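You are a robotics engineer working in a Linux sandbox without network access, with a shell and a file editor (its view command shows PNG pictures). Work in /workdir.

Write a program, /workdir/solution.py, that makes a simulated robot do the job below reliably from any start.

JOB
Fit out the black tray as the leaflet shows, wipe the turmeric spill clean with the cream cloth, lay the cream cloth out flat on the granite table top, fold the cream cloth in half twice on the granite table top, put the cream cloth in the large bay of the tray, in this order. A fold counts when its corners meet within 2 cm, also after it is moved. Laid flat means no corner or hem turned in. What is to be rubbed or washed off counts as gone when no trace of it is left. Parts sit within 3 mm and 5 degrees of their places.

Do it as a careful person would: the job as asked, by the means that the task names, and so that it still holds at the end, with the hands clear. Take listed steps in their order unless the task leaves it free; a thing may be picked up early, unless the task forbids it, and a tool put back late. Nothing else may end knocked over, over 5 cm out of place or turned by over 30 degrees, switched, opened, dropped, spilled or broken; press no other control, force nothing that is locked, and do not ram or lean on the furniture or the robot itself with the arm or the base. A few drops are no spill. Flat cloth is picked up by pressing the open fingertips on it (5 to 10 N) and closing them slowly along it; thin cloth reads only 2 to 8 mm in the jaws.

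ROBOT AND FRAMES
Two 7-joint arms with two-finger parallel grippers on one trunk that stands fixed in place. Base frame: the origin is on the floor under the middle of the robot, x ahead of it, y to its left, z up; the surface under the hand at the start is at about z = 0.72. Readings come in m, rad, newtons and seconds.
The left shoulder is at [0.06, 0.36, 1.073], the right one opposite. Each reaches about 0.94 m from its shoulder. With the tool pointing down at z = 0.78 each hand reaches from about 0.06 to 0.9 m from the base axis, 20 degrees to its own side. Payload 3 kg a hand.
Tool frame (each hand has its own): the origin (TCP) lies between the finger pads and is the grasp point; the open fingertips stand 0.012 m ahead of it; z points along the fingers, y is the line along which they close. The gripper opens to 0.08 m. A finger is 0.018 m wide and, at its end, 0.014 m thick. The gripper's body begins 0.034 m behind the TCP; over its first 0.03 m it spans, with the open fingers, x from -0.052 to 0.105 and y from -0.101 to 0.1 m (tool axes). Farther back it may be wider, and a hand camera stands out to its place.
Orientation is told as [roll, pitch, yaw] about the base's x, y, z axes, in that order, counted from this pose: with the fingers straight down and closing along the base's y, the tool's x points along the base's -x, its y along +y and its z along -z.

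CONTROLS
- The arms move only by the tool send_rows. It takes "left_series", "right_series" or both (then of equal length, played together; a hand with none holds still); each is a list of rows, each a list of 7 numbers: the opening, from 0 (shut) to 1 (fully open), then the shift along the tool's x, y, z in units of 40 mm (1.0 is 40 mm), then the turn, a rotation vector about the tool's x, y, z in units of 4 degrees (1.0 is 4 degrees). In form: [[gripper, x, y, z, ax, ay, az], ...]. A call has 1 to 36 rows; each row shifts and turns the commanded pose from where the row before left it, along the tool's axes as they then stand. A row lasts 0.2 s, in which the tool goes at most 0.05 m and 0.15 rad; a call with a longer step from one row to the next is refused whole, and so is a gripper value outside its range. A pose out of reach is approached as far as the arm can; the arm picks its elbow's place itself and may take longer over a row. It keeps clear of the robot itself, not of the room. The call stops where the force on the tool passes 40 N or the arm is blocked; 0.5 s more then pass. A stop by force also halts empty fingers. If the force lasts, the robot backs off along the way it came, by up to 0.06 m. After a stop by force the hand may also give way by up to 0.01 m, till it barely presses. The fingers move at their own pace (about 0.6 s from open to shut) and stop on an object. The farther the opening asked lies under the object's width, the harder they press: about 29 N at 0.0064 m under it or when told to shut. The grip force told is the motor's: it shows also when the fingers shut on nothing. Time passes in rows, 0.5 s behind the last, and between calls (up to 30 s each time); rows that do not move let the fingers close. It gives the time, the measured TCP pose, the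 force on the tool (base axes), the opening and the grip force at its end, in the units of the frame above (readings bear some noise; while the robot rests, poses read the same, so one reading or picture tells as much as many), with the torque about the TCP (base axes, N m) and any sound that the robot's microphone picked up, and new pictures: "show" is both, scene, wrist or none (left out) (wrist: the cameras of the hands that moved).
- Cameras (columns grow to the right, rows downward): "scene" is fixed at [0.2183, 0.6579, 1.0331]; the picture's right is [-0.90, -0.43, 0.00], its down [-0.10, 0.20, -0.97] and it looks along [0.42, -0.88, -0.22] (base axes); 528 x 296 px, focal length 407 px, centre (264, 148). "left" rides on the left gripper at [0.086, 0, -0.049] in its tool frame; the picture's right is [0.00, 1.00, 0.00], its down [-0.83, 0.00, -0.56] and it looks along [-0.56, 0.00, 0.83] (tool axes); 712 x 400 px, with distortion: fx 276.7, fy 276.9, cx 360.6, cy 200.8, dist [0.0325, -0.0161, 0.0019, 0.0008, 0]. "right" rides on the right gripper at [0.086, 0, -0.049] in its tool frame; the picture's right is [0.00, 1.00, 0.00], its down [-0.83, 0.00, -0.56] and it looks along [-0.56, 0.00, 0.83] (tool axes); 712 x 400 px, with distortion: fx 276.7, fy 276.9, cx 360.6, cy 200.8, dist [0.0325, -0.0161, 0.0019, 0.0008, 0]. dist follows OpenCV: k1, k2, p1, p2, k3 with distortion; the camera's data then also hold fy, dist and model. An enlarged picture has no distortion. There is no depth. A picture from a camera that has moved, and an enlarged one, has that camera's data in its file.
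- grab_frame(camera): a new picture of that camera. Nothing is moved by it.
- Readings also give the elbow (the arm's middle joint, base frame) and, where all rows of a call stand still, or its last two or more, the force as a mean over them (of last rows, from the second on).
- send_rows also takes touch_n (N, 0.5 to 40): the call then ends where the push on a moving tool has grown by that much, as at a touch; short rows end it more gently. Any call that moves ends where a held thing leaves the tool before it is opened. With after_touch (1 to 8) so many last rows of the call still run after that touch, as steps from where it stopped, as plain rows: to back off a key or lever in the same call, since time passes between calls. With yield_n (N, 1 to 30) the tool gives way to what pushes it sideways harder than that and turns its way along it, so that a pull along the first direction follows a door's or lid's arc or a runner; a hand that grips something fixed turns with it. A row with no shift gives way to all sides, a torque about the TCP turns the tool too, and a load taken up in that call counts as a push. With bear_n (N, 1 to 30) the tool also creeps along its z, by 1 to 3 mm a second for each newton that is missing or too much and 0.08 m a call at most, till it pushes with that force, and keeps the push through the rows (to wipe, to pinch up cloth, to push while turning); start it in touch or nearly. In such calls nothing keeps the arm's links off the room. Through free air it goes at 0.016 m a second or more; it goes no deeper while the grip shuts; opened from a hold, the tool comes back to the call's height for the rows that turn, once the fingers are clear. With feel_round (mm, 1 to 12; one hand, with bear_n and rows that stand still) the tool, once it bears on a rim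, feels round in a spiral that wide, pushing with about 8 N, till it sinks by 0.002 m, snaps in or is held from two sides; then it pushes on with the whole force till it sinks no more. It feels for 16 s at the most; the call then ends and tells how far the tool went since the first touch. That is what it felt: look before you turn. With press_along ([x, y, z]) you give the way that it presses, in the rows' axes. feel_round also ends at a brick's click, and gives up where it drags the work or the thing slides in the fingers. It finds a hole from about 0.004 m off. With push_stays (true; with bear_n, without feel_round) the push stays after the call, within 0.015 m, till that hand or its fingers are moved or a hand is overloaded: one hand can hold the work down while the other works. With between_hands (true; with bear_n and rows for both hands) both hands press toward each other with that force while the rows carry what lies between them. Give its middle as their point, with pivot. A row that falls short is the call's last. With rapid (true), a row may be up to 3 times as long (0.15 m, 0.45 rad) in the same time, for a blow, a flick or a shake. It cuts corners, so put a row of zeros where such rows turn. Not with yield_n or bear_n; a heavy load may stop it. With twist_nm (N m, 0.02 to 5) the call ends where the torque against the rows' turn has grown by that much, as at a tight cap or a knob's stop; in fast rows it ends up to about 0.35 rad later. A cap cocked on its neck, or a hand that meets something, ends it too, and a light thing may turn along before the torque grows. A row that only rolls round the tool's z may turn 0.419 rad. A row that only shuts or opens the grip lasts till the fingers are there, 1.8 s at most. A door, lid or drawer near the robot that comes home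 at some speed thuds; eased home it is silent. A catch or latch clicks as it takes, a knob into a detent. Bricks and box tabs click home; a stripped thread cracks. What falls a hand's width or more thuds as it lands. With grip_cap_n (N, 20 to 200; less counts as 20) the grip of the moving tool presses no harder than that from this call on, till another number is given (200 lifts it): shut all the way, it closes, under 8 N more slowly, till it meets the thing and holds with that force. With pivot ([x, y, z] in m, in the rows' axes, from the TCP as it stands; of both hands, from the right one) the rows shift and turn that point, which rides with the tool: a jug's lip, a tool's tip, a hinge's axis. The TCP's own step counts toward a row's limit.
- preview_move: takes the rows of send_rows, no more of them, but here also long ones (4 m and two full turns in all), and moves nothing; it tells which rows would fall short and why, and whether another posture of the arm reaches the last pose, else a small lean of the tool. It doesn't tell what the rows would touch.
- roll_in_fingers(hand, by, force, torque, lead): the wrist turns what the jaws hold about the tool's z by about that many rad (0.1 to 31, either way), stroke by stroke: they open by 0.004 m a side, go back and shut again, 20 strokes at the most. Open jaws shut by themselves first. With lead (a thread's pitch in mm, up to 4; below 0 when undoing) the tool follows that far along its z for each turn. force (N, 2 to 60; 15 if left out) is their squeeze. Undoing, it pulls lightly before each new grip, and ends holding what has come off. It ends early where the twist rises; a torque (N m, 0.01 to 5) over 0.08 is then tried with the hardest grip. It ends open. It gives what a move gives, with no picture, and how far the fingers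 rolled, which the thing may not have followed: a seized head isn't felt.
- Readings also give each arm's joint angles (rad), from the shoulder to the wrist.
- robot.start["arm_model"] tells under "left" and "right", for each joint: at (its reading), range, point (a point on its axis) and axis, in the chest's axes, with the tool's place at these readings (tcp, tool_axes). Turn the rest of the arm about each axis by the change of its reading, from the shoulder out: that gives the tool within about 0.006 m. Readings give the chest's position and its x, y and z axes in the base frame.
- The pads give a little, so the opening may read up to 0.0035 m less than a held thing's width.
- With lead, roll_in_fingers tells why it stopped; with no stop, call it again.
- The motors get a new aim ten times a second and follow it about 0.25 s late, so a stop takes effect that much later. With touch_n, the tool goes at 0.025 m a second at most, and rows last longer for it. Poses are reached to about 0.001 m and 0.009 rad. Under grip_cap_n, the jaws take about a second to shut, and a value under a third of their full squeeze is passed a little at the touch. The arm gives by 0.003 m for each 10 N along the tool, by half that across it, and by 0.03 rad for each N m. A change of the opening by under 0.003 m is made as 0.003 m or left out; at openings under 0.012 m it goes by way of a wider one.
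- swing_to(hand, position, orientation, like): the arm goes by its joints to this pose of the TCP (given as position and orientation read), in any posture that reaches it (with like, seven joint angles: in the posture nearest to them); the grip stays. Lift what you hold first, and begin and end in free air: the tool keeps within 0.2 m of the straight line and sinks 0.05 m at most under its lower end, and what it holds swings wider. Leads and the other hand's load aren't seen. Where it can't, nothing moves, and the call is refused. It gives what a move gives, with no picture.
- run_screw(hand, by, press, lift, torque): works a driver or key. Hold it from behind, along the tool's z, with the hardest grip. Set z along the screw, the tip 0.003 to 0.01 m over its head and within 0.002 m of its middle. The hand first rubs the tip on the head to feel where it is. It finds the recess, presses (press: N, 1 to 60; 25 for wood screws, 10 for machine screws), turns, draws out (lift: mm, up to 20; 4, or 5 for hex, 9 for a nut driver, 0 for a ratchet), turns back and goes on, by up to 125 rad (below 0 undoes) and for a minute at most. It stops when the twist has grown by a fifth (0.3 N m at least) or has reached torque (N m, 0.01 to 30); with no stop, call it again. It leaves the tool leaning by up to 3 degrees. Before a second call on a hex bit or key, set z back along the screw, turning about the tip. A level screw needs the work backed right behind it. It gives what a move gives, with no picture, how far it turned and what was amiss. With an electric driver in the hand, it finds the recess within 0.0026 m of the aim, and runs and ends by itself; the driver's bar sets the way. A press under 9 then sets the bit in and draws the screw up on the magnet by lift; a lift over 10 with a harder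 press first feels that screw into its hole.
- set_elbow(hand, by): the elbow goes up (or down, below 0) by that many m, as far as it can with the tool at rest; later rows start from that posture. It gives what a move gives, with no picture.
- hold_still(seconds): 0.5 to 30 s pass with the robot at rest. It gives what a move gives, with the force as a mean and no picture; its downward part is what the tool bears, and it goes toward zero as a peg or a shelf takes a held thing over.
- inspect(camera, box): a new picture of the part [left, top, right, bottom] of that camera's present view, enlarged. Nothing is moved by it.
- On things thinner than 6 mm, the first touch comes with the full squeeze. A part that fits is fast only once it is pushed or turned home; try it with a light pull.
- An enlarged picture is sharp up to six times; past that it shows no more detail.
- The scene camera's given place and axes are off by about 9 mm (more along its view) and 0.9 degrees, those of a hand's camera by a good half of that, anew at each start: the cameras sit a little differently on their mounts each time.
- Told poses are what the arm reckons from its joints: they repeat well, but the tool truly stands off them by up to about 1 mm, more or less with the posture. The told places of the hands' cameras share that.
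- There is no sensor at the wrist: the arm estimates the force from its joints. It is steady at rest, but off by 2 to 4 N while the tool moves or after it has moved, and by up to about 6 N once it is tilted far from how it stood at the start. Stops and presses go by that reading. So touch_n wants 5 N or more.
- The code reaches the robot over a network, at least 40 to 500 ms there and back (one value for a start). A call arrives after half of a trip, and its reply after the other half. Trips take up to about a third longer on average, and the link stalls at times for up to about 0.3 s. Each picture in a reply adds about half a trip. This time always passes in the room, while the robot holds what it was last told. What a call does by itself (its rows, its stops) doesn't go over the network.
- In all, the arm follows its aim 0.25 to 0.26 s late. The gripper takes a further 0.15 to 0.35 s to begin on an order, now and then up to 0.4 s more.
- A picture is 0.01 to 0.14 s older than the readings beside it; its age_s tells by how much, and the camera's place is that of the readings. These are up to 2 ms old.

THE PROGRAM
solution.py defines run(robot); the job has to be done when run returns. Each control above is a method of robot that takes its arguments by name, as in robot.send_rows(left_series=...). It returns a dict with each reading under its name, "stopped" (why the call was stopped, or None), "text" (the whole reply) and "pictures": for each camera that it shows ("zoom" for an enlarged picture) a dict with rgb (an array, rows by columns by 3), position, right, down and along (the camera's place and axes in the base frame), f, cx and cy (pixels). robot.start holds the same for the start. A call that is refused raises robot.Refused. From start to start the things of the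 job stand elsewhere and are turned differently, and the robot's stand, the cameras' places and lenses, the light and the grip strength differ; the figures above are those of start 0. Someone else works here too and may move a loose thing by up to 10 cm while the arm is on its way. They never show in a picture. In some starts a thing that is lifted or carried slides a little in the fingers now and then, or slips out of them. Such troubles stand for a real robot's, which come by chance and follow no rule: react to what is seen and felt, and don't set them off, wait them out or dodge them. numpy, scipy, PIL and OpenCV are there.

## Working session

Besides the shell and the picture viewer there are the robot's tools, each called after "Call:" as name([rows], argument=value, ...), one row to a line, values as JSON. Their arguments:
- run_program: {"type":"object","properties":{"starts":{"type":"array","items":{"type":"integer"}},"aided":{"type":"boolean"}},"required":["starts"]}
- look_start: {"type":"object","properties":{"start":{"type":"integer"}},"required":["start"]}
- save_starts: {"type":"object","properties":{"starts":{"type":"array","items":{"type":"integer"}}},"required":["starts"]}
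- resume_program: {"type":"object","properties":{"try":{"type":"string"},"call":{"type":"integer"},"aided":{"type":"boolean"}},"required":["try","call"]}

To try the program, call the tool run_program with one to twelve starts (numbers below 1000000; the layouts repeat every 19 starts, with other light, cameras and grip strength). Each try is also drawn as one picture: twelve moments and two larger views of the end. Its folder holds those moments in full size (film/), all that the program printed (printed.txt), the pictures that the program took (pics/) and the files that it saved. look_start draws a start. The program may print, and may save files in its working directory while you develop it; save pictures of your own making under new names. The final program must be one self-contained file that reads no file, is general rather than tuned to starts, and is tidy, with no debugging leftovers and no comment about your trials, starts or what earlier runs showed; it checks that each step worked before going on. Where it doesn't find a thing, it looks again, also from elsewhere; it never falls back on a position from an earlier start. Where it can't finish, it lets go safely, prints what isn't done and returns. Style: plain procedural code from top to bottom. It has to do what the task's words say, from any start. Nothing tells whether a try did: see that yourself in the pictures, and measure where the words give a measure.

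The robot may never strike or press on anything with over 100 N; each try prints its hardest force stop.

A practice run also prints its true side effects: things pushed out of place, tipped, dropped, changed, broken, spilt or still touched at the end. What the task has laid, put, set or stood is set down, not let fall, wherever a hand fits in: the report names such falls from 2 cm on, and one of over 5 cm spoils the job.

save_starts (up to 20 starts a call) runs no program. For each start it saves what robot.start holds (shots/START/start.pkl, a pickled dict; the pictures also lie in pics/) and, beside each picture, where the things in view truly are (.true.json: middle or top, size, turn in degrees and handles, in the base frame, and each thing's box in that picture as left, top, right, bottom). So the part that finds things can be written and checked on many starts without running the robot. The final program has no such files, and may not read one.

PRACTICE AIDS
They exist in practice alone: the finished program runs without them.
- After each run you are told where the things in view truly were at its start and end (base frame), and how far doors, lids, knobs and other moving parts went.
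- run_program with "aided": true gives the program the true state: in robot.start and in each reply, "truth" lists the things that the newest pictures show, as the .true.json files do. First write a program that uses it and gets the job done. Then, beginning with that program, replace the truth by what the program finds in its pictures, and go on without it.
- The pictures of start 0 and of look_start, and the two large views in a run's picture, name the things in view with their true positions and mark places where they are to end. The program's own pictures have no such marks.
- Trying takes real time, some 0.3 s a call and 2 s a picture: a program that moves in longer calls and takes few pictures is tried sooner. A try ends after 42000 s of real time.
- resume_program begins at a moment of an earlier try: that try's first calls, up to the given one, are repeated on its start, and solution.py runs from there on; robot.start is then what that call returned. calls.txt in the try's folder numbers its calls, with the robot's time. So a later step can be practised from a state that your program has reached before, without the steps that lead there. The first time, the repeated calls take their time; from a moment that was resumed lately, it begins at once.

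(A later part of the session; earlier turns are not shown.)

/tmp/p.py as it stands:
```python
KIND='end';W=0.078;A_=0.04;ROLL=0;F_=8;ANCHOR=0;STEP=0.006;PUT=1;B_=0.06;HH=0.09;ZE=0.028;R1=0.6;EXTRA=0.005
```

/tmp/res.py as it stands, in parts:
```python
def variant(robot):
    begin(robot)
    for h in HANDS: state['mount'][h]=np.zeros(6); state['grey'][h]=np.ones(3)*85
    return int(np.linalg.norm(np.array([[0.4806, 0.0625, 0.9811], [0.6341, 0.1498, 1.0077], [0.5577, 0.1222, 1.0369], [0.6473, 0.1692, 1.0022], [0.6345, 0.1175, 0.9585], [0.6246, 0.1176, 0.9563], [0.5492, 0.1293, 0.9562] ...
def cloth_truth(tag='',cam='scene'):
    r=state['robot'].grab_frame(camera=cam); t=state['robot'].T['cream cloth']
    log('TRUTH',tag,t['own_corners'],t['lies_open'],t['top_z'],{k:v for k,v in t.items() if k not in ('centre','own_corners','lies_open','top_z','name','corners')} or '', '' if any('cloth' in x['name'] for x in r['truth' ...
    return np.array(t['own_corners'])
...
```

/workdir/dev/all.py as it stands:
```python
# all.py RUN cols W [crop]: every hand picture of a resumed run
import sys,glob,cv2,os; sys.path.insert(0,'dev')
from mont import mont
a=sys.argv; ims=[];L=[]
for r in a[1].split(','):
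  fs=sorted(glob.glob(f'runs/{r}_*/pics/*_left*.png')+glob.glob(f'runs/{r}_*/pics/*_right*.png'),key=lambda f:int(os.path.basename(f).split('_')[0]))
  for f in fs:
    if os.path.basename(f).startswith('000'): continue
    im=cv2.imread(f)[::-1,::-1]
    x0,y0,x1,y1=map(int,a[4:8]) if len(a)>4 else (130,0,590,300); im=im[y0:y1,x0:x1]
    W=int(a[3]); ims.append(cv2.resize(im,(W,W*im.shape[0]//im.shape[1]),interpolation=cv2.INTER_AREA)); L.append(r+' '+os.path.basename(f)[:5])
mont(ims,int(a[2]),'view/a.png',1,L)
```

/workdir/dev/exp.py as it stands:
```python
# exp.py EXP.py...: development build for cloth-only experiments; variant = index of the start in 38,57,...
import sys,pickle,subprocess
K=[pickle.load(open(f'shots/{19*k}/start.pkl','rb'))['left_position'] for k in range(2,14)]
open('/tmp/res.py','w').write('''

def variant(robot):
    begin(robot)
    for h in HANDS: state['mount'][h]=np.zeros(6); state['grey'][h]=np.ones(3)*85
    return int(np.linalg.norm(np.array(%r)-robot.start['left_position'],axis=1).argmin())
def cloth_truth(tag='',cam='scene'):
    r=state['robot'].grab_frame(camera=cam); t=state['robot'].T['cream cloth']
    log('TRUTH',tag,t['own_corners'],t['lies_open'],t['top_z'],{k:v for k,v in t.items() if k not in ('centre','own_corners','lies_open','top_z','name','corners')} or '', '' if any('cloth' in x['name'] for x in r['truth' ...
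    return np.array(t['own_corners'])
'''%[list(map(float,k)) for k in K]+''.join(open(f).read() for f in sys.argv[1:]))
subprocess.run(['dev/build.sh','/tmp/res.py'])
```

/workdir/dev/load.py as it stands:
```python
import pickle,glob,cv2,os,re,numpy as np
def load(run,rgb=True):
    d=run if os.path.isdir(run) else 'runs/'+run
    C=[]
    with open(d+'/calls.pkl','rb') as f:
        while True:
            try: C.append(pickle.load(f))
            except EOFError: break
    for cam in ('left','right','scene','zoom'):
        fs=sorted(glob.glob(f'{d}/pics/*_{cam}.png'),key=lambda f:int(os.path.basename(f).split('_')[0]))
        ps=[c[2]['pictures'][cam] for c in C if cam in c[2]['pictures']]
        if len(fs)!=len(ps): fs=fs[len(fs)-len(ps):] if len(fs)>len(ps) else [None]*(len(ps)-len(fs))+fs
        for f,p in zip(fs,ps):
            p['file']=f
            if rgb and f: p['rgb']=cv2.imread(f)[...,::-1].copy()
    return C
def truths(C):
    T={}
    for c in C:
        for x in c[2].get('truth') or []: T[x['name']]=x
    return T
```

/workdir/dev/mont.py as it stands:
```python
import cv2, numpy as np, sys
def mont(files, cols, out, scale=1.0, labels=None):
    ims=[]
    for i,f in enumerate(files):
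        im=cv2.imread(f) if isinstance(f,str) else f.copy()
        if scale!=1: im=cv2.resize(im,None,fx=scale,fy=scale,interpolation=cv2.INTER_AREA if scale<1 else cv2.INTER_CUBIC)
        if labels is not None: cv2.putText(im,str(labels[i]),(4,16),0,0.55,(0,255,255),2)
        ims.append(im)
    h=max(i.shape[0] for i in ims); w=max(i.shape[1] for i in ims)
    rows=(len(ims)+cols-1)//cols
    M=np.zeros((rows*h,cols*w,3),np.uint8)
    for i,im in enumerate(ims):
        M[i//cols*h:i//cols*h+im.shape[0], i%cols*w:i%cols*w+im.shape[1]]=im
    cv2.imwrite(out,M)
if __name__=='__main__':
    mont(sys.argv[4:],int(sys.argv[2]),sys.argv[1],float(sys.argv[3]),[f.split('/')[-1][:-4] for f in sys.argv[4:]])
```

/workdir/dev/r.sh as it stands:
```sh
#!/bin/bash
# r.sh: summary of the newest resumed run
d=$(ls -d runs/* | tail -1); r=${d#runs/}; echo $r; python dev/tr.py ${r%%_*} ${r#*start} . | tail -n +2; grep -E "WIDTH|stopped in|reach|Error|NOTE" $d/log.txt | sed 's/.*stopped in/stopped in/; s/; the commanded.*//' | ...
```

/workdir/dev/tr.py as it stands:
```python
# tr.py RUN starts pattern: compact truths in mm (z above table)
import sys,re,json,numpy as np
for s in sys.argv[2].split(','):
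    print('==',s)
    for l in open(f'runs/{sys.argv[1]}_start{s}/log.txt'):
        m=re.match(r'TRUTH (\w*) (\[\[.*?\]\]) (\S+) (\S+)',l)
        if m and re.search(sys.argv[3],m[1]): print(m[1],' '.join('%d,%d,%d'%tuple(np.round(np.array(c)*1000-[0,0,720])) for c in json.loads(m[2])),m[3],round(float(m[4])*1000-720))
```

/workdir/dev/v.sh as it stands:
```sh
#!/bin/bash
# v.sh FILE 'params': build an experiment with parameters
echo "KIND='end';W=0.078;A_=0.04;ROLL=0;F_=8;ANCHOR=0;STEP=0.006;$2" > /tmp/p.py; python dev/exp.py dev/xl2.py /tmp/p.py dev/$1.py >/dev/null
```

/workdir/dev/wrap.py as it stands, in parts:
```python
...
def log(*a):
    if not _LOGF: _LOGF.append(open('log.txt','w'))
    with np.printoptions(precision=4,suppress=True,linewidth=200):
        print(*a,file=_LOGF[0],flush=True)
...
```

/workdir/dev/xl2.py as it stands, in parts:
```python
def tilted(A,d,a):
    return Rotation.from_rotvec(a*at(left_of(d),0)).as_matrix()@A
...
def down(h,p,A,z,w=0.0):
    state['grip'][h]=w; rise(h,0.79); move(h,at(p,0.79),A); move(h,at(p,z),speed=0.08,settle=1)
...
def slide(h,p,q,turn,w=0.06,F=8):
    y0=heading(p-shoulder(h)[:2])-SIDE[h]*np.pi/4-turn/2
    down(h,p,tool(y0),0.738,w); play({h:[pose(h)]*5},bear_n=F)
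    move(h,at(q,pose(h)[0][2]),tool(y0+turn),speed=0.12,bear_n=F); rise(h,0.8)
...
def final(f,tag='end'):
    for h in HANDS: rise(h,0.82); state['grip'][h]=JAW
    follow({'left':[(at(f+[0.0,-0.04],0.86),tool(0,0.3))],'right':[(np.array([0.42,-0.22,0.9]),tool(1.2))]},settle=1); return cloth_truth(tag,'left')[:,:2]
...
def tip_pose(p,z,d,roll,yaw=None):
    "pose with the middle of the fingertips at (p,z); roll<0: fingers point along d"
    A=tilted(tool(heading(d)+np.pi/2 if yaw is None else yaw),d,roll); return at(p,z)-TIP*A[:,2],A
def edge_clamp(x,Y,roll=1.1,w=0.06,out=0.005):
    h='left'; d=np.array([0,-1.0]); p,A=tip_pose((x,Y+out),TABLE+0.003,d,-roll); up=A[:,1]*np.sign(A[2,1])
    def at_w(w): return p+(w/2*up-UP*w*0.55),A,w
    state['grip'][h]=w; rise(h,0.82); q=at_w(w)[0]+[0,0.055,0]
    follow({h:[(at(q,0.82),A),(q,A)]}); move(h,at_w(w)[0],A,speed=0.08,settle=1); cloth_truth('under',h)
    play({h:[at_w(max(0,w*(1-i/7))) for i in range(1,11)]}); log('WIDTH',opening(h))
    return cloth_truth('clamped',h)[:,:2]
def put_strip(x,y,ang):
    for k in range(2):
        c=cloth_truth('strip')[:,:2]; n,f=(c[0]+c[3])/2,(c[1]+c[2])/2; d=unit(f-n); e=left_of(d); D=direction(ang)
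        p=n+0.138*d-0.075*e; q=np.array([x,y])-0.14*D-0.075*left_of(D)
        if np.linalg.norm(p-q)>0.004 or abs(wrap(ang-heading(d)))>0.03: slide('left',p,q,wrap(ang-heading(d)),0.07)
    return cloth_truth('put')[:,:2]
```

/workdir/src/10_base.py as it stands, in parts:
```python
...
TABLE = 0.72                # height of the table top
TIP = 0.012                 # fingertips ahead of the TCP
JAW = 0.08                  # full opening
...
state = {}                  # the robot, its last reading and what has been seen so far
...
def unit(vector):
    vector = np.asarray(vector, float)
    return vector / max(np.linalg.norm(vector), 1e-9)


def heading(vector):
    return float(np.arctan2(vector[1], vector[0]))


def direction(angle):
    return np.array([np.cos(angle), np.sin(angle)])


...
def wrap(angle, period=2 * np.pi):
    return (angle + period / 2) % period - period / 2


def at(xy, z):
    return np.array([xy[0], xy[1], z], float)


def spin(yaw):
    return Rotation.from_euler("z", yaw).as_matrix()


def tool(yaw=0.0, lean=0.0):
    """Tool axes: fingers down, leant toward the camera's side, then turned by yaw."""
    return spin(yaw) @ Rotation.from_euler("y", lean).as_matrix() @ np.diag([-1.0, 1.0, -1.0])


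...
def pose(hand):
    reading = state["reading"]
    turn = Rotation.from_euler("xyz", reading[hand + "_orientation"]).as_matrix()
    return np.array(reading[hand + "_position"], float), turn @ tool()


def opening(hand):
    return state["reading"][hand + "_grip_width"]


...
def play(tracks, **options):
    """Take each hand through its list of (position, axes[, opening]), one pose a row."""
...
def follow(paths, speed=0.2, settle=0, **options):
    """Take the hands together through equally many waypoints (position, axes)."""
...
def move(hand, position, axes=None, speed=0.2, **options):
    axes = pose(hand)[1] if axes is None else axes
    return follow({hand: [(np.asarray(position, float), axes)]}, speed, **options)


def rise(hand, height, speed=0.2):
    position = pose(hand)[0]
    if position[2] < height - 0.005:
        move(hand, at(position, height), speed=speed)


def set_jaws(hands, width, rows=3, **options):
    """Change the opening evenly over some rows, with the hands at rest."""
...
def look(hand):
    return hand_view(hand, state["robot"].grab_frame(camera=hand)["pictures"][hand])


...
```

Call:
resume_program(try="019_start209", call=46, aided=true)

```text
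start 209: the program ran to its end; ended at 128 s after 29 calls; force stops 0; side effects: none; picture: runs/036_start209/film.png
truly, at the start (base frame, m): yellow rack middle [0.742, -0.272, 0.734], turned -100.0 degrees; white soap tub middle [0.706, -0.069, 0.742], turned -57.0 degrees; green scourer middle [0.601, -0.287, 0.73], turned 88.0 degrees; cream cloth middle [0.582, 0.195, 0.725], its own corners [[0.594, 0.227, 0.725], [0.382, 0.143, 0.724], [0.515, 0.233, 0.722], [0.785, 0.244, 0.721]], 57% lying open; turmeric spill middle [0.59, -0.15, 0.72], turned -90.0 degrees; granite table top top [0.65, -0.15, 0.72], turned -90.0 degrees; large bay of the tray top [0.603, -0.485, 0.724], turned -90.0 degrees; black tray middle [0.645, -0.485, 0.733], turned -90.0 degrees
truly, at the end (base frame, m): yellow rack middle [0.742, -0.272, 0.734], turned -100.0 degrees; white soap tub middle [0.706, -0.069, 0.742], turned -57.0 degrees; green scourer middle [0.601, -0.287, 0.73], turned 88.0 degrees; cream cloth middle [0.532, 0.332, 0.725], its own corners [[0.448, 0.28, 0.721], [0.446, 0.264, 0.732], [0.451, 0.251, 0.721], [0.448, 0.277, 0.722]], 29% lying open; turmeric spill middle [0.59, -0.15, 0.72], turned -90.0 degrees; granite table top top [0.65, -0.15, 0.72], turned -90.0 degrees; large bay of the tray top [0.603, -0.485, 0.724], turned -90.0 degrees; black tray middle [0.645, -0.485, 0.733], turned -90.0 degrees
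```

```bash
cd /workdir && dev/r.sh; python dev/all.py 036 4 400 0 0 712 400
```

```text
036_start209
strip 428,252,5 697,208,1 698,213,5 424,251,10 0.52 19
strip 449,275,5 455,548,-8 449,550,1 450,272,10 0.51 19
put 449,275,5 455,548,-8 449,550,1 450,272,10 0.51 19
top 449,275,5 455,548,-8 449,550,1 450,272,10 0.51 19
under 449,275,5 455,548,-8 449,550,1 450,272,10 0.51 19
clamped 448,280,5 459,556,-5 452,557,13 449,278,11 0.51 18
up 449,281,6 451,413,123 468,375,110 450,277,10 0.32 127
over 448,280,5 451,286,76 466,264,52 450,276,9 0.23 89
laid 448,280,3 449,279,44 474,255,9 449,276,5 0.25 59
rel 448,280,1 446,264,12 451,251,1 448,277,2 0.29 27
end 448,280,1 446,264,12 451,251,1 448,277,2 0.29 27
WIDTH 0.0028
```

View /workdir/view/a.png

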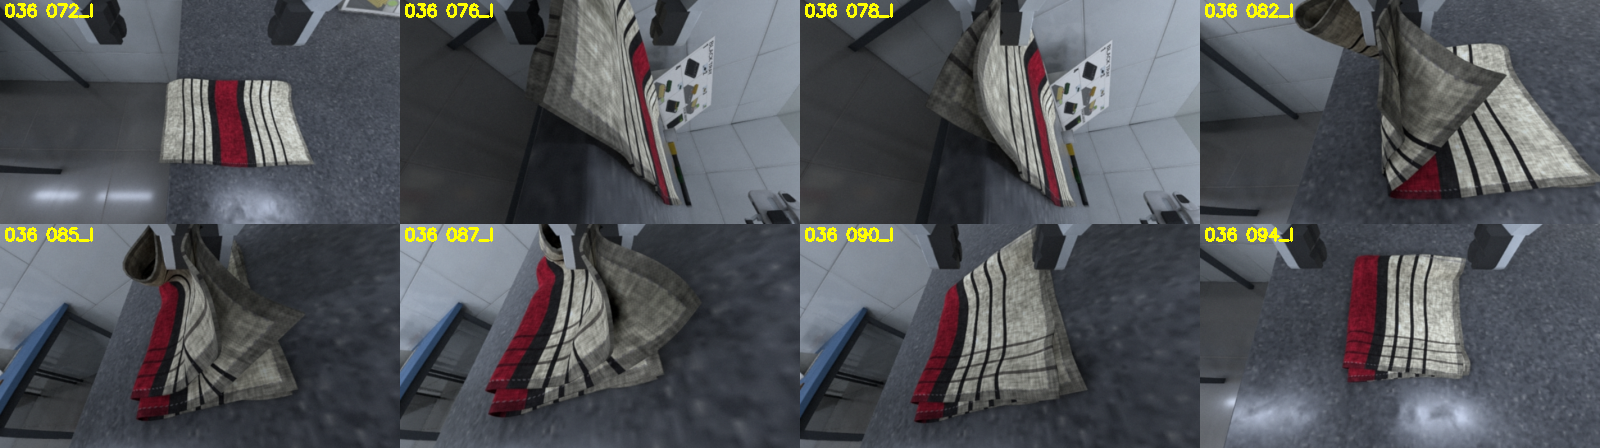

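```bash
cd /workdir && grep -B1 "TRUTH smooth" runs/019_start209/log.txt | cut -c1-170; cat >> dev/xl2.py <<'EOF'
def put_flat(x,y,ang):
    "middle of the c2-c3 hem to (x,y)"
    for k in range(3):
        c=cloth_truth('flat')[:,:2]; n,f=(c[0]+c[1])/2,(c[3]+c[2])/2; d=unit(f-n); D=direction(ang)
        if k==0: L=np.linalg.norm(f-n)
        p=n+(L-0.176)*d; q=np.array([x,y])-0.176*D-(0.02*D if k==0 else 0)
        if np.linalg.norm(p-q)<0.003 and abs(wrap(ang-heading(d)))<0.02: break
        slide('left',p,q,wrap(ang-heading(d)),0.08)
    return cloth_truth('put')[:,:2]
def arc_fold(x,Y,g,HH,ZE,R1,rate=0.8):
    h='left'; d=np.array([0,-1.0]); p=np.array([x,Y+0.005]); z=TABLE+0.003
    def P(a): u=(1-np.cos(a))/2; return tip_pose(p+(g-p)*u,z+HH*np.sin(a)+ZE*u,d,-1.1+min(1.1+R1,a*rate))
    A=np.linspace(0,np.pi,9)
    follow({h:[P(a) for a in A[1:5]]},0.1); cloth_truth('up'); look(h)
    follow({h:[P(a) for a in A[5:]]},0.1); cloth_truth('laid',h)
    set_jaws([h],0.04,rows=2); move(h,pose(h)[0]-0.04*pose(h)[1][:,2],speed=0.08); return cloth_truth('rel',h)[:,:2]
EOF
cat > dev/y9.py <<'EOF'
def run(robot):
    variant(robot); h='left'; Y=0.53
    if PUT: move('right',(0.42,-0.22,0.9),tool(1.2)); c=put_flat(0.52,Y+0.022,np.pi/2); state['grip'][h]=JAW; move(h,(0.5,Y-0.1,0.97),tool(0,0.2),settle=1)
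    c=cloth_truth('top',h)[:,:2]; x=c[2:,0].mean()
    c=edge_clamp(x,Y); f=(c[0]+c[1])/2
    c=arc_fold(x,Y,f+[0,SHORT],HH,ZE,R1,RATE)
    state['grip'][h]=JAW; move(h,at(f+[0,0.08],0.95),tool(0,0.3),settle=1); cloth_truth('end',h)
EOF
dev/v.sh y9 'PUT=1;HH=0.125;ZE=0.025;R1=0.6;SHORT=0.028;RATE=0.8'
```

```text
  #22 grab_frame scene
TRUTH smooth [[0.724, 0.273, 0.725], [0.745, 0.003, 0.723], [0.388, -0.028, 0.721], [0.371, 0.25, 0.721]] 0.99 0.733  
```

Call:
resume_program(try="019_start209", call=21, aided=true)

```text
start 209: the program ran to its end; ended at 95 s after 37 calls; force stops 0; side effects: none; picture: runs/037_start209/film.png
truly, at the start (base frame, m): yellow rack middle [0.742, -0.272, 0.734], turned -100.0 degrees; white soap tub middle [0.706, -0.069, 0.742], turned -57.0 degrees; green scourer middle [0.601, -0.287, 0.73], turned 88.0 degrees; cream cloth middle [0.582, 0.195, 0.725], its own corners [[0.594, 0.227, 0.725], [0.382, 0.143, 0.724], [0.515, 0.233, 0.722], [0.785, 0.244, 0.721]], 57% lying open; turmeric spill middle [0.59, -0.15, 0.72], turned -90.0 degrees; granite table top top [0.65, -0.15, 0.72], turned -90.0 degrees; large bay of the tray top [0.603, -0.485, 0.724], turned -90.0 degrees; black tray middle [0.645, -0.485, 0.733], turned -90.0 degrees
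truly, at the end (base frame, m): yellow rack middle [0.742, -0.272, 0.734], turned -100.0 degrees; white soap tub middle [0.706, -0.069, 0.742], turned -57.0 degrees; green scourer middle [0.601, -0.287, 0.73], turned 88.0 degrees; cream cloth middle [0.523, 0.283, 0.726], its own corners [[0.661, 0.196, 0.725], [0.391, 0.193, 0.723], [0.507, 0.184, 0.722], [0.55, 0.319, 0.724]], 48% lying open; turmeric spill middle [0.59, -0.15, 0.72], turned -90.0 degrees; granite table top top [0.65, -0.15, 0.72], turned -90.0 degrees; large bay of the tray top [0.603, -0.485, 0.724], turned -90.0 degrees; black tray middle [0.645, -0.485, 0.733], turned -90.0 degrees
```

```bash
cd /workdir; dev/r.sh; python dev/all.py 037 4 400 0 0 712 400
```

```text
037_start209
flat 724,273,5 745,3,3 388,-28,1 371,250,1 0.99 13
flat 667,190,5 398,165,2 357,517,1 634,540,0 1.0 13
flat 661,195,5 392,191,2 374,543,-6 653,546,-11 0.99 13
put 661,195,5 392,193,2 376,543,-9 654,546,-11 0.99 13
top 661,195,5 392,193,2 376,543,-9 654,546,-11 0.99 13
under 661,195,5 392,193,2 376,543,-9 654,546,-11 0.99 13
clamped 661,196,5 392,193,2 377,548,-7 656,551,-5 1.0 15
up 661,196,5 391,193,2 504,427,67 528,399,39 0.63 160
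laid 661,196,5 391,193,3 507,184,3 550,319,5 0.48 45
rel 661,196,5 391,193,3 507,184,2 550,319,4 0.48 28
end 661,196,5 391,193,3 507,184,2 550,319,4 0.48 28
WIDTH 0.002
```

View /workdir/view/a.png

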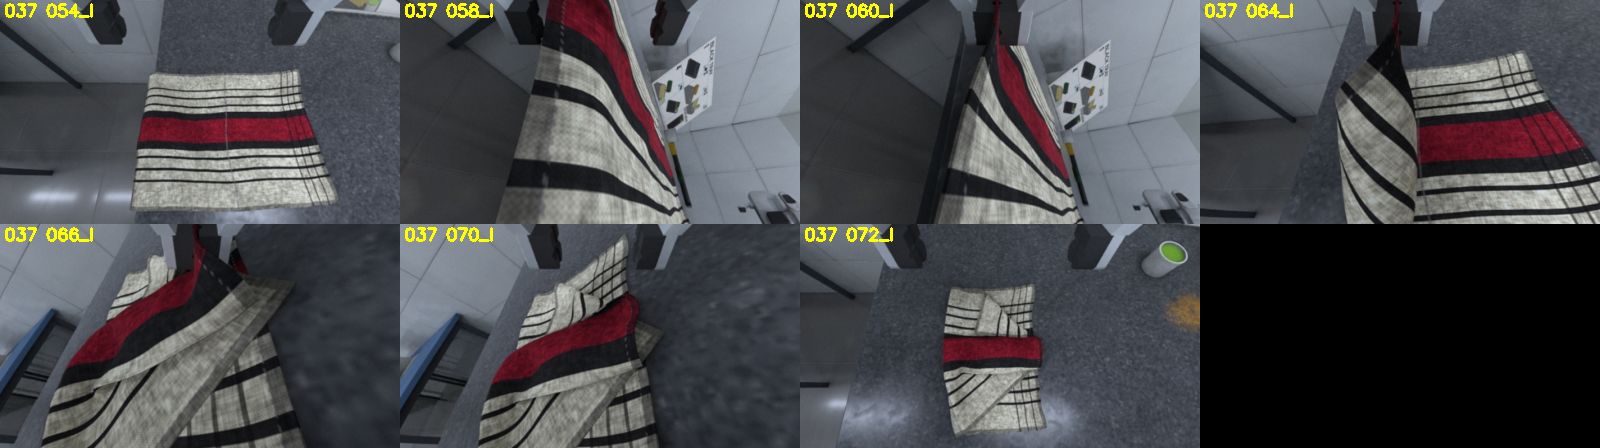

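```bash
cd /workdir && python dev/tr.py 019 38,57,76,95,114,133,152,171,190,209,228,247 'smooth|laid1|rel1|fold1' | cut -c1-100; python - <<'EOF'
import sys,re,glob,cv2; sys.path.insert(0,'dev')
from load import *; from mont import mont
ims=[];L=[]
for s in (38,57,76,95,114,133,152,171,190,209,228,247):
    t=open(f'runs/019_start{s}/log.txt').read(); m=re.search(r'#(\d+) grab_frame left\nTRUTH fold1',t)
    if m: C=load(f'019_start{s}',False); ims.append(cv2.imread(C[int(m[1])][2]['pictures']['left']['file'])[::-1,::-1][50:290,230:560]); L.append(s)
mont(ims,4,'view/a.png',1,L)
EOF
```

```text
== 38
smooth 772,265,7 743,-7,3 457,13,1 488,292,1 0.91 19
laid1 758,268,4 726,-6,3 686,-3,20 689,245,9 0.49 38
rel1 766,268,3 725,-6,3 671,4,5 684,265,7 0.49 21
fold1 822,250,1 739,-12,3 723,-4,22 745,263,4 0.49 32
== 57
smooth 721,268,8 739,-3,1 384,-28,1 366,250,1 1.0 8
laid1 704,270,8 723,-4,1 685,-10,19 667,267,20 0.49 37
rel1 704,269,8 723,-4,1 687,-11,22 648,266,5 0.49 22
fold1 767,266,5 719,-6,1 720,-7,6 766,266,14 0.52 19
== 76
smooth 726,265,8 739,-1,1 385,-31,1 368,249,1 1.0 8
laid1 717,263,7 723,-11,1 675,-11,20 654,254,5 0.52 33
rel1 718,262,6 724,-11,1 705,-9,18 694,262,6 0.52 18
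fold1 772,249,6 726,-20,1 718,-15,11 750,254,6 0.52 18
== 95
smooth 727,265,6 644,63,2 382,-27,1 371,253,1 0.97 16
laid1 766,251,6 611,94,2 571,53,20 673,309,19 0.52 35
rel1 765,249,6 614,90,2 562,52,4 657,307,11 0.52 21
fold1 774,239,6 634,72,2 649,10,29 652,286,5 0.53 29
== 114
smooth 729,260,8 723,-11,1 364,-8,1 372,271,1 1.0 8
laid1 713,263,5 709,-14,1 665,-17,19 658,248,12 0.49 34
rel1 713,263,6 709,-13,3 643,-12,5 667,251,30 0.48 30
fold1 748,264,5 763,-12,1 768,-9,8 754,255,2 0.53 18
== 133
smooth 722,266,8 661,48,12 382,-29,1 367,250,1 0.99 16
laid1 747,267,7 634,69,12 603,34,19 673,301,20 0.51 36
rel1 747,271,8 705,4,11 620,41,5 685,302,18 0.53 26
fold1 752,276,7 726,5,1 730,37,8 708,303,10 0.54 17
== 152
smooth 718,265,8 735,-3,3 381,-38,1 361,242,1 1.0 8
laid1 711,240,7 668,-32,2 619,-23,19 642,242,11 0.48 31
rel1 712,239,6 668,-32,2 610,-27,5 628,238,9 0.48 20
fold1 804,210,7 716,-45,2 679,-36,9 727,225,6 0.47 19
== 171
smooth 721,268,6 640,65,2 382,-30,1 365,248,1 0.97 14
laid1 759,259,6 609,97,2 569,53,20 667,312,19 0.52 37
rel1 758,261,7 618,95,2 567,51,6 648,310,6 0.51 20
fold1 786,229,11 628,81,2 652,15,35 669,289,4 0.51 35
== 190
smooth 656,262,1 685,-12,2 393,-2,1 429,264,1 0.89 17
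laid1 653,278,1 655,1,2 627,-4,20 591,259,5 0.45 27
rel1 654,277,1 669,1,3 631,-10,5 579,249,6 0.45 32
fold1 730,270,1 697,-3,2 709,-1,20 677,245,3 0.45 20
== 209
smooth 724,273,5 745,3,3 388,-28,1 371,250,1 0.99 13
laid1 708,272,6 727,2,3 689,-5,20 670,271,19 0.48 36
rel1 708,272,7 727,2,2 689,-6,16 652,270,5 0.48 20
fold1 772,268,5 722,-3,1 728,-4,5 770,271,12 0.52 18
== 228
smooth 750,267,1 758,-9,3 468,-27,1 460,253,1 0.91 14
laid1 732,265,1 709,-14,3 661,-8,19 660,238,4 0.47 35
rel1 736,263,1 712,-15,3 656,-16,16 648,226,3 0.47 27
fold1 738,263,1 782,-13,3 743,-18,31 700,237,4 0.47 31
== 247
smooth 718,273,6 739,4,1 385,-29,1 366,250,1 1.0 11
laid1 698,274,7 717,1,1 674,-5,21 655,271,19 0.5 36
rel1 698,274,7 718,1,1 686,-5,23 636,269,4 0.5 23
fold1 765,265,7 711,-5,1 710,-5,7 757,268,16 0.52 17
```

View /workdir/view/a.png

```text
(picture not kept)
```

```bash
cd /workdir && cat >> dev/xl2.py <<'EOF'
def fold_two(Y,B,SHORT,HH=0.09,ZE=0.028,R1=0.6):
    h='left'; c=cloth_truth('top')[:,:2]; x=c[1,0]+B; c=edge_clamp(x,Y); n,f=(c[1]+c[2])/2,(c[0]+c[3])/2
    return arc_fold(x,Y,np.array([f[0]+B,f[1]+SHORT]),HH,ZE,R1)
def stow(q,W,LIFT,ZP=0.736,bay=np.array([0.6025,-0.485])):
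    "q: middle of the crease's outer edge, crease toward -y"
    h='right'; A=tool(0); p=q+[0,W/2-0.006]
    down(h,p,A,ZP,W); cloth_truth('down',h); n=int(W/0.008)
    for _ in range(3):
        w=opening(h); P=pose(h)[0]
        if play({h:[(P+[0,(w/2-0.003)*np.clip((i-0.5)/n,0,1),0],A,w*max(0,1-i/n)) for i in range(1,n+3)]}): break
    log('WIDTH',opening(h)); cloth_truth('held',h); p=pose(h)[0][:2]; g=np.array([bay[0],bay[1]-0.092+(p-q)[1]])
    follow({h:[(at(p-[0,0.015],ZP+LIFT),A),(at([bay[0],bay[1]+0.06],ZP+LIFT),A)]},0.08); cloth_truth('rim',h)
    follow({h:[(at([bay[0],bay[1]-0.0],0.76),A),(at(g-[0,0.012],0.748),A),(at(g,0.744),A)]},0.06,settle=1); cloth_truth('in',h)
    set_jaws([h],0.05,rows=3); rise(h,0.8,0.08); state['grip'][h]=JAW; move(h,(0.57,-0.485,0.9),tool(0,0.3),settle=1); cloth_truth('stowed',h)
EOF
cat > dev/y10.py <<'EOF'
def run(robot):
    variant(robot); h='left'; Y=0.53
    put_strip(0.45,Y+0.022,np.pi/2); c=fold_two(Y,B_,SHORT); final(c[0]+[0.06,0.1])
    down('right',np.array([0.66,-0.287]),tool(0),0.737,0.04); move('right',(0.43,-0.287,0.737),speed=0.1); rise('right',0.82); move('right',(0.5,-0.3,0.85))
    slide(h,c[0]+[0.088,0.06],np.array([0.5,0.1]),np.pi/2,0.06); move(h,(0.45,0.4,0.9),tool(0))
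    slide('right',np.array([0.5,0.1]),np.array([0.52,-0.15]),np.pi/2,0.06)
    slide('right',np.array([0.52,-0.15]),np.array([0.6025,-0.25]),0,0.06)
    move('right',(0.57,-0.27,0.92),tool(0,0.3),settle=1); c=cloth_truth('ready','right')[:,:2]
    stow(np.array([0.6025,c[0,1]-0.135]),0.056,0.04,0.739)
EOF
dev/v.sh y10 'B_=0.045;SHORT=0.032'
```

```text
(no output)
```

Call:
resume_program(try="019_start209", call=46, aided=true)

```text
start 209: the program ran to its end; ended at 189 s after 62 calls; force stops 0; side effects: none; picture: runs/038_start209/film.png
truly, at the start (base frame, m): yellow rack middle [0.742, -0.272, 0.734], turned -100.0 degrees; white soap tub middle [0.706, -0.069, 0.742], turned -57.0 degrees; green scourer middle [0.601, -0.287, 0.73], turned 88.0 degrees; cream cloth middle [0.582, 0.195, 0.725], its own corners [[0.594, 0.227, 0.725], [0.382, 0.143, 0.724], [0.515, 0.233, 0.722], [0.785, 0.244, 0.721]], 57% lying open; turmeric spill middle [0.59, -0.15, 0.72], turned -90.0 degrees; granite table top top [0.65, -0.15, 0.72], turned -90.0 degrees; large bay of the tray top [0.603, -0.485, 0.724], turned -90.0 degrees; black tray middle [0.645, -0.485, 0.733], turned -90.0 degrees
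truly, at the end (base frame, m): yellow rack middle [0.742, -0.272, 0.734], turned -100.0 degrees; white soap tub middle [0.706, -0.069, 0.742], turned -57.0 degrees; green scourer middle [0.395, -0.287, 0.73], turned 90.0 degrees; cream cloth middle [0.599, -0.488, 0.73], its own corners [[0.668, -0.411, 0.728], [0.661, -0.418, 0.731], [0.657, -0.402, 0.729], [0.662, -0.404, 0.728]], 26% lying open; turmeric spill middle [0.59, -0.15, 0.72], turned -90.0 degrees; granite table top top [0.65, -0.15, 0.72], turned -90.0 degrees; large bay of the tray top [0.602, -0.485, 0.724], turned -90.0 degrees; black tray middle [0.645, -0.485, 0.733], turned -90.0 degrees
```

```bash
cd /workdir; dev/r.sh; python dev/all.py 038 4 400 0 0 712 400
```

```text
038_start209
strip 428,252,5 697,208,1 698,213,5 424,251,10 0.52 19
strip 448,276,5 455,548,-8 449,550,1 450,272,10 0.52 19
put 448,276,5 455,548,-8 449,550,1 450,272,10 0.52 19
top 448,276,5 455,548,-8 449,550,1 450,272,10 0.52 19
under 448,276,5 455,548,-8 449,550,1 450,272,10 0.52 19
clamped 447,280,5 458,556,0 452,556,14 449,277,10 0.51 18
up 448,280,6 451,425,124 456,398,119 450,277,10 0.33 126
laid 448,280,6 448,304,49 455,282,28 449,276,7 0.25 52
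rel 447,280,1 451,285,11 449,275,3 448,276,3 0.26 43
end 447,280,1 451,285,11 449,275,3 448,276,3 0.26 43
ready 687,-188,1 683,-192,6 687,-183,4 687,-184,3 0.26 40
down 687,-188,1 683,-192,6 687,-183,4 686,-184,3 0.25 41
held 683,-164,1 677,-172,6 682,-159,4 682,-161,3 0.23 40
rim 669,-313,2 659,-323,6 661,-309,4 668,-309,3 0.21 73
in 668,-410,8 658,-418,11 655,-402,8 662,-403,8 0.24 45
stowed 668,-411,8 661,-418,11 657,-402,9 662,-404,8 0.26 44
WIDTH 0.0028
WIDTH 0.0073
```

View /workdir/view/a.png

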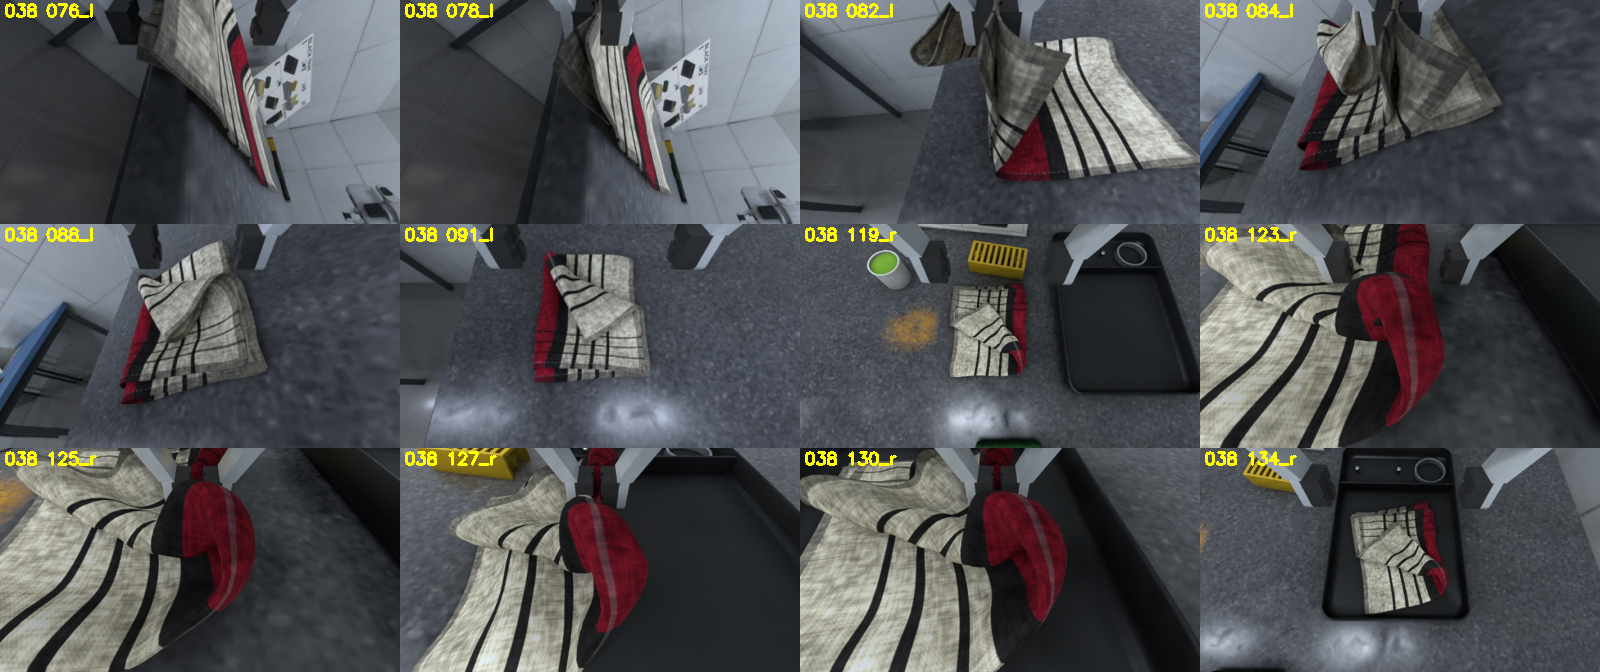

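```bash
cd /workdir && cat >> dev/xl2.py <<'EOF'
def arc_fold(x,Y,g,HH,ZE,R1,rate=0.8,yawf=0,leanf=0):
    h='left'; d=np.array([0,-1.0]); p=np.array([x,Y+0.005])
    def P(a):
        u=(1-np.cos(a))/2; z=0.003+HH*np.sin(a)+ZE*u
        r=min(R1,a*rate-1.1,0.427+np.arcsin(np.clip((z-0.012)/0.111,-1,1)))
        A=spin(-yawf*np.sin(a)**0.5)@tilted(tool(0,-leanf*np.sin(a)),d,r)
        return at(p+(g-p)*u,TABLE+z)-TIP*A[:,2],A
    A=np.linspace(0,np.pi-1e-6,13)
    follow({h:[P(a) for a in A[1:8]]},0.1); cloth_truth('up',h)
    follow({h:[P(a) for a in A[8:]]},0.1); cloth_truth('laid',h)
    set_jaws([h],0.04,rows=2); move(h,pose(h)[0]-0.04*pose(h)[1][:,2],speed=0.08); return cloth_truth('rel')[:,:2]
EOF
cat > dev/y11.py <<'EOF'
def run(robot):
    variant(robot); h='left'; Y=0.53
    c=put_strip(0.45,Y+OV,np.pi/2); x=c[1,0]+B_; c=edge_clamp(x,Y); f=(c[0]+c[3])/2
    c=arc_fold(x,Y,f+[B_,SHORT],HH,ZE,R1,RATE,YAWF,LEANF); final(c[0]+[0.06,0.1])
EOF
cat > dev/v11.sh <<'EOF'
dev/v.sh y11 "OV=0.022;B_=0.065;SHORT=0.036;HH=0.09;ZE=0.028;R1=0.6;RATE=0.8;YAWF=0;LEANF=0;$1"
EOF
cat > dev/s.sh <<'EOF'
#!/bin/bash
# s.sh PATTERN: short summary of the newest resumed run
dev/r.sh | grep -E "_start|$1|WIDTH|stopped|REACH|Error"
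EOF
chmod +x dev/v11.sh dev/s.sh; dev/v11.sh 'B_=0.075'
```

```text
(no output)
```

Call:
resume_program(try="019_start209", call=46, aided=true)

```text
start 209: the program ran to its end; ended at 131 s after 24 calls; force stops 0; side effects: none; picture: runs/039_start209/film.png
truly, at the start (base frame, m): yellow rack middle [0.742, -0.272, 0.734], turned -100.0 degrees; white soap tub middle [0.706, -0.069, 0.742], turned -57.0 degrees; green scourer middle [0.601, -0.287, 0.73], turned 88.0 degrees; cream cloth middle [0.582, 0.195, 0.725], its own corners [[0.594, 0.227, 0.725], [0.382, 0.143, 0.724], [0.515, 0.233, 0.722], [0.785, 0.244, 0.721]], 57% lying open; turmeric spill middle [0.59, -0.15, 0.72], turned -90.0 degrees; granite table top top [0.65, -0.15, 0.72], turned -90.0 degrees; large bay of the tray top [0.603, -0.485, 0.724], turned -90.0 degrees; black tray middle [0.645, -0.485, 0.733], turned -90.0 degrees
truly, at the end (base frame, m): yellow rack middle [0.742, -0.272, 0.734], turned -100.0 degrees; white soap tub middle [0.706, -0.069, 0.742], turned -57.0 degrees; green scourer middle [0.601, -0.287, 0.73], turned 88.0 degrees; cream cloth middle [0.532, 0.345, 0.728], its own corners [[0.45, 0.279, 0.725], [0.459, 0.291, 0.726], [0.494, 0.284, 0.724], [0.451, 0.275, 0.727]], 27% lying open; turmeric spill middle [0.59, -0.15, 0.72], turned -90.0 degrees; granite table top top [0.65, -0.15, 0.72], turned -90.0 degrees; large bay of the tray top [0.603, -0.485, 0.724], turned -90.0 degrees; black tray middle [0.645, -0.485, 0.733], turned -90.0 degrees
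```

```bash
cd /workdir && dev/s.sh 'laid|end'; dev/v11.sh 'R1=1.0;RATE=1.1;HH=0.08'
```

```text
039_start209
laid 450,279,6 468,291,10 495,284,4 452,275,11 0.26 54
end 450,279,5 459,291,6 494,284,4 451,275,7 0.27 39
WIDTH 0.0028
```

Call:
resume_program(try="019_start209", call=46, aided=true)

```text
start 209: the program ran to its end; ended at 128 s after 24 calls; force stops 0; side effects: none; picture: runs/040_start209/film.png
truly, at the start (base frame, m): yellow rack middle [0.742, -0.272, 0.734], turned -100.0 degrees; white soap tub middle [0.706, -0.069, 0.742], turned -57.0 degrees; green scourer middle [0.601, -0.287, 0.73], turned 88.0 degrees; cream cloth middle [0.582, 0.195, 0.725], its own corners [[0.594, 0.227, 0.725], [0.382, 0.143, 0.724], [0.515, 0.233, 0.722], [0.785, 0.244, 0.721]], 57% lying open; turmeric spill middle [0.59, -0.15, 0.72], turned -90.0 degrees; granite table top top [0.65, -0.15, 0.72], turned -90.0 degrees; large bay of the tray top [0.603, -0.485, 0.724], turned -90.0 degrees; black tray middle [0.645, -0.485, 0.733], turned -90.0 degrees
truly, at the end (base frame, m): yellow rack middle [0.742, -0.272, 0.734], turned -100.0 degrees; white soap tub middle [0.706, -0.069, 0.742], turned -57.0 degrees; green scourer middle [0.601, -0.287, 0.73], turned 88.0 degrees; cream cloth middle [0.527, 0.348, 0.727], its own corners [[0.448, 0.281, 0.726], [0.451, 0.293, 0.735], [0.471, 0.282, 0.725], [0.449, 0.278, 0.728]], 26% lying open; turmeric spill middle [0.59, -0.15, 0.72], turned -90.0 degrees; granite table top top [0.65, -0.15, 0.72], turned -90.0 degrees; large bay of the tray top [0.603, -0.485, 0.724], turned -90.0 degrees; black tray middle [0.645, -0.485, 0.733], turned -90.0 degrees
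```

```bash
cd /workdir && dev/s.sh 'laid|end'; dev/v11.sh 'B_=0.06;YAWF=0.35'
```

```text
040_start209
laid 448,281,6 458,291,22 479,283,10 449,278,9 0.25 50
end 448,281,6 451,293,15 471,282,5 449,278,8 0.26 39
WIDTH 0.0028
```

Call:
resume_program(try="019_start209", call=46, aided=true)

```text
start 209: the program ran to its end; ended at 127 s after 24 calls; force stops 0; side effects: none; picture: runs/041_start209/film.png
truly, at the start (base frame, m): yellow rack middle [0.742, -0.272, 0.734], turned -100.0 degrees; white soap tub middle [0.706, -0.069, 0.742], turned -57.0 degrees; green scourer middle [0.601, -0.287, 0.73], turned 88.0 degrees; cream cloth middle [0.582, 0.195, 0.725], its own corners [[0.594, 0.227, 0.725], [0.382, 0.143, 0.724], [0.515, 0.233, 0.722], [0.785, 0.244, 0.721]], 57% lying open; turmeric spill middle [0.59, -0.15, 0.72], turned -90.0 degrees; granite table top top [0.65, -0.15, 0.72], turned -90.0 degrees; large bay of the tray top [0.603, -0.485, 0.724], turned -90.0 degrees; black tray middle [0.645, -0.485, 0.733], turned -90.0 degrees
truly, at the end (base frame, m): yellow rack middle [0.742, -0.272, 0.734], turned -100.0 degrees; white soap tub middle [0.706, -0.069, 0.742], turned -57.0 degrees; green scourer middle [0.601, -0.287, 0.73], turned 88.0 degrees; cream cloth middle [0.528, 0.346, 0.726], its own corners [[0.448, 0.284, 0.724], [0.448, 0.293, 0.738], [0.461, 0.28, 0.728], [0.449, 0.28, 0.726]], 27% lying open; turmeric spill middle [0.59, -0.15, 0.72], turned -90.0 degrees; granite table top top [0.65, -0.15, 0.72], turned -90.0 degrees; large bay of the tray top [0.603, -0.485, 0.724], turned -90.0 degrees; black tray middle [0.645, -0.485, 0.733], turned -90.0 degrees
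```

```bash
cd /workdir && dev/s.sh 'laid|end'; cat > dev/tail.py <<'EOF'
# tail.py RUNS n cols W [crop]: the last n hand pictures of resumed runs
import sys,glob,cv2,os; sys.path.insert(0,'dev')
from mont import mont
a=sys.argv; ims=[];L=[]
for r in a[1].split(','):
  fs=sorted(glob.glob(f'runs/{r}_*/pics/*_left*.png')+glob.glob(f'runs/{r}_*/pics/*_right*.png'),key=lambda f:int(os.path.basename(f).split('_')[0]))
  for f in fs[-int(a[2]):]:
    im=cv2.imread(f)[::-1,::-1]
    x0,y0,x1,y1=map(int,a[5:9]) if len(a)>5 else (150,0,560,300); im=im[y0:y1,x0:x1]
    W=int(a[4]); ims.append(cv2.resize(im,(W,W*im.shape[0]//im.shape[1]),interpolation=cv2.INTER_AREA)); L.append(r+' '+os.path.basename(f)[:5])
mont(ims,int(a[3]),'view/a.png',1,L)
EOF
python dev/tail.py 039,040,041 3 3 340
```

```text
041_start209
laid 449,284,5 454,295,34 473,281,10 449,280,7 0.26 51
end 448,284,4 448,293,18 461,280,8 449,280,6 0.27 31
WIDTH 0.0028
```

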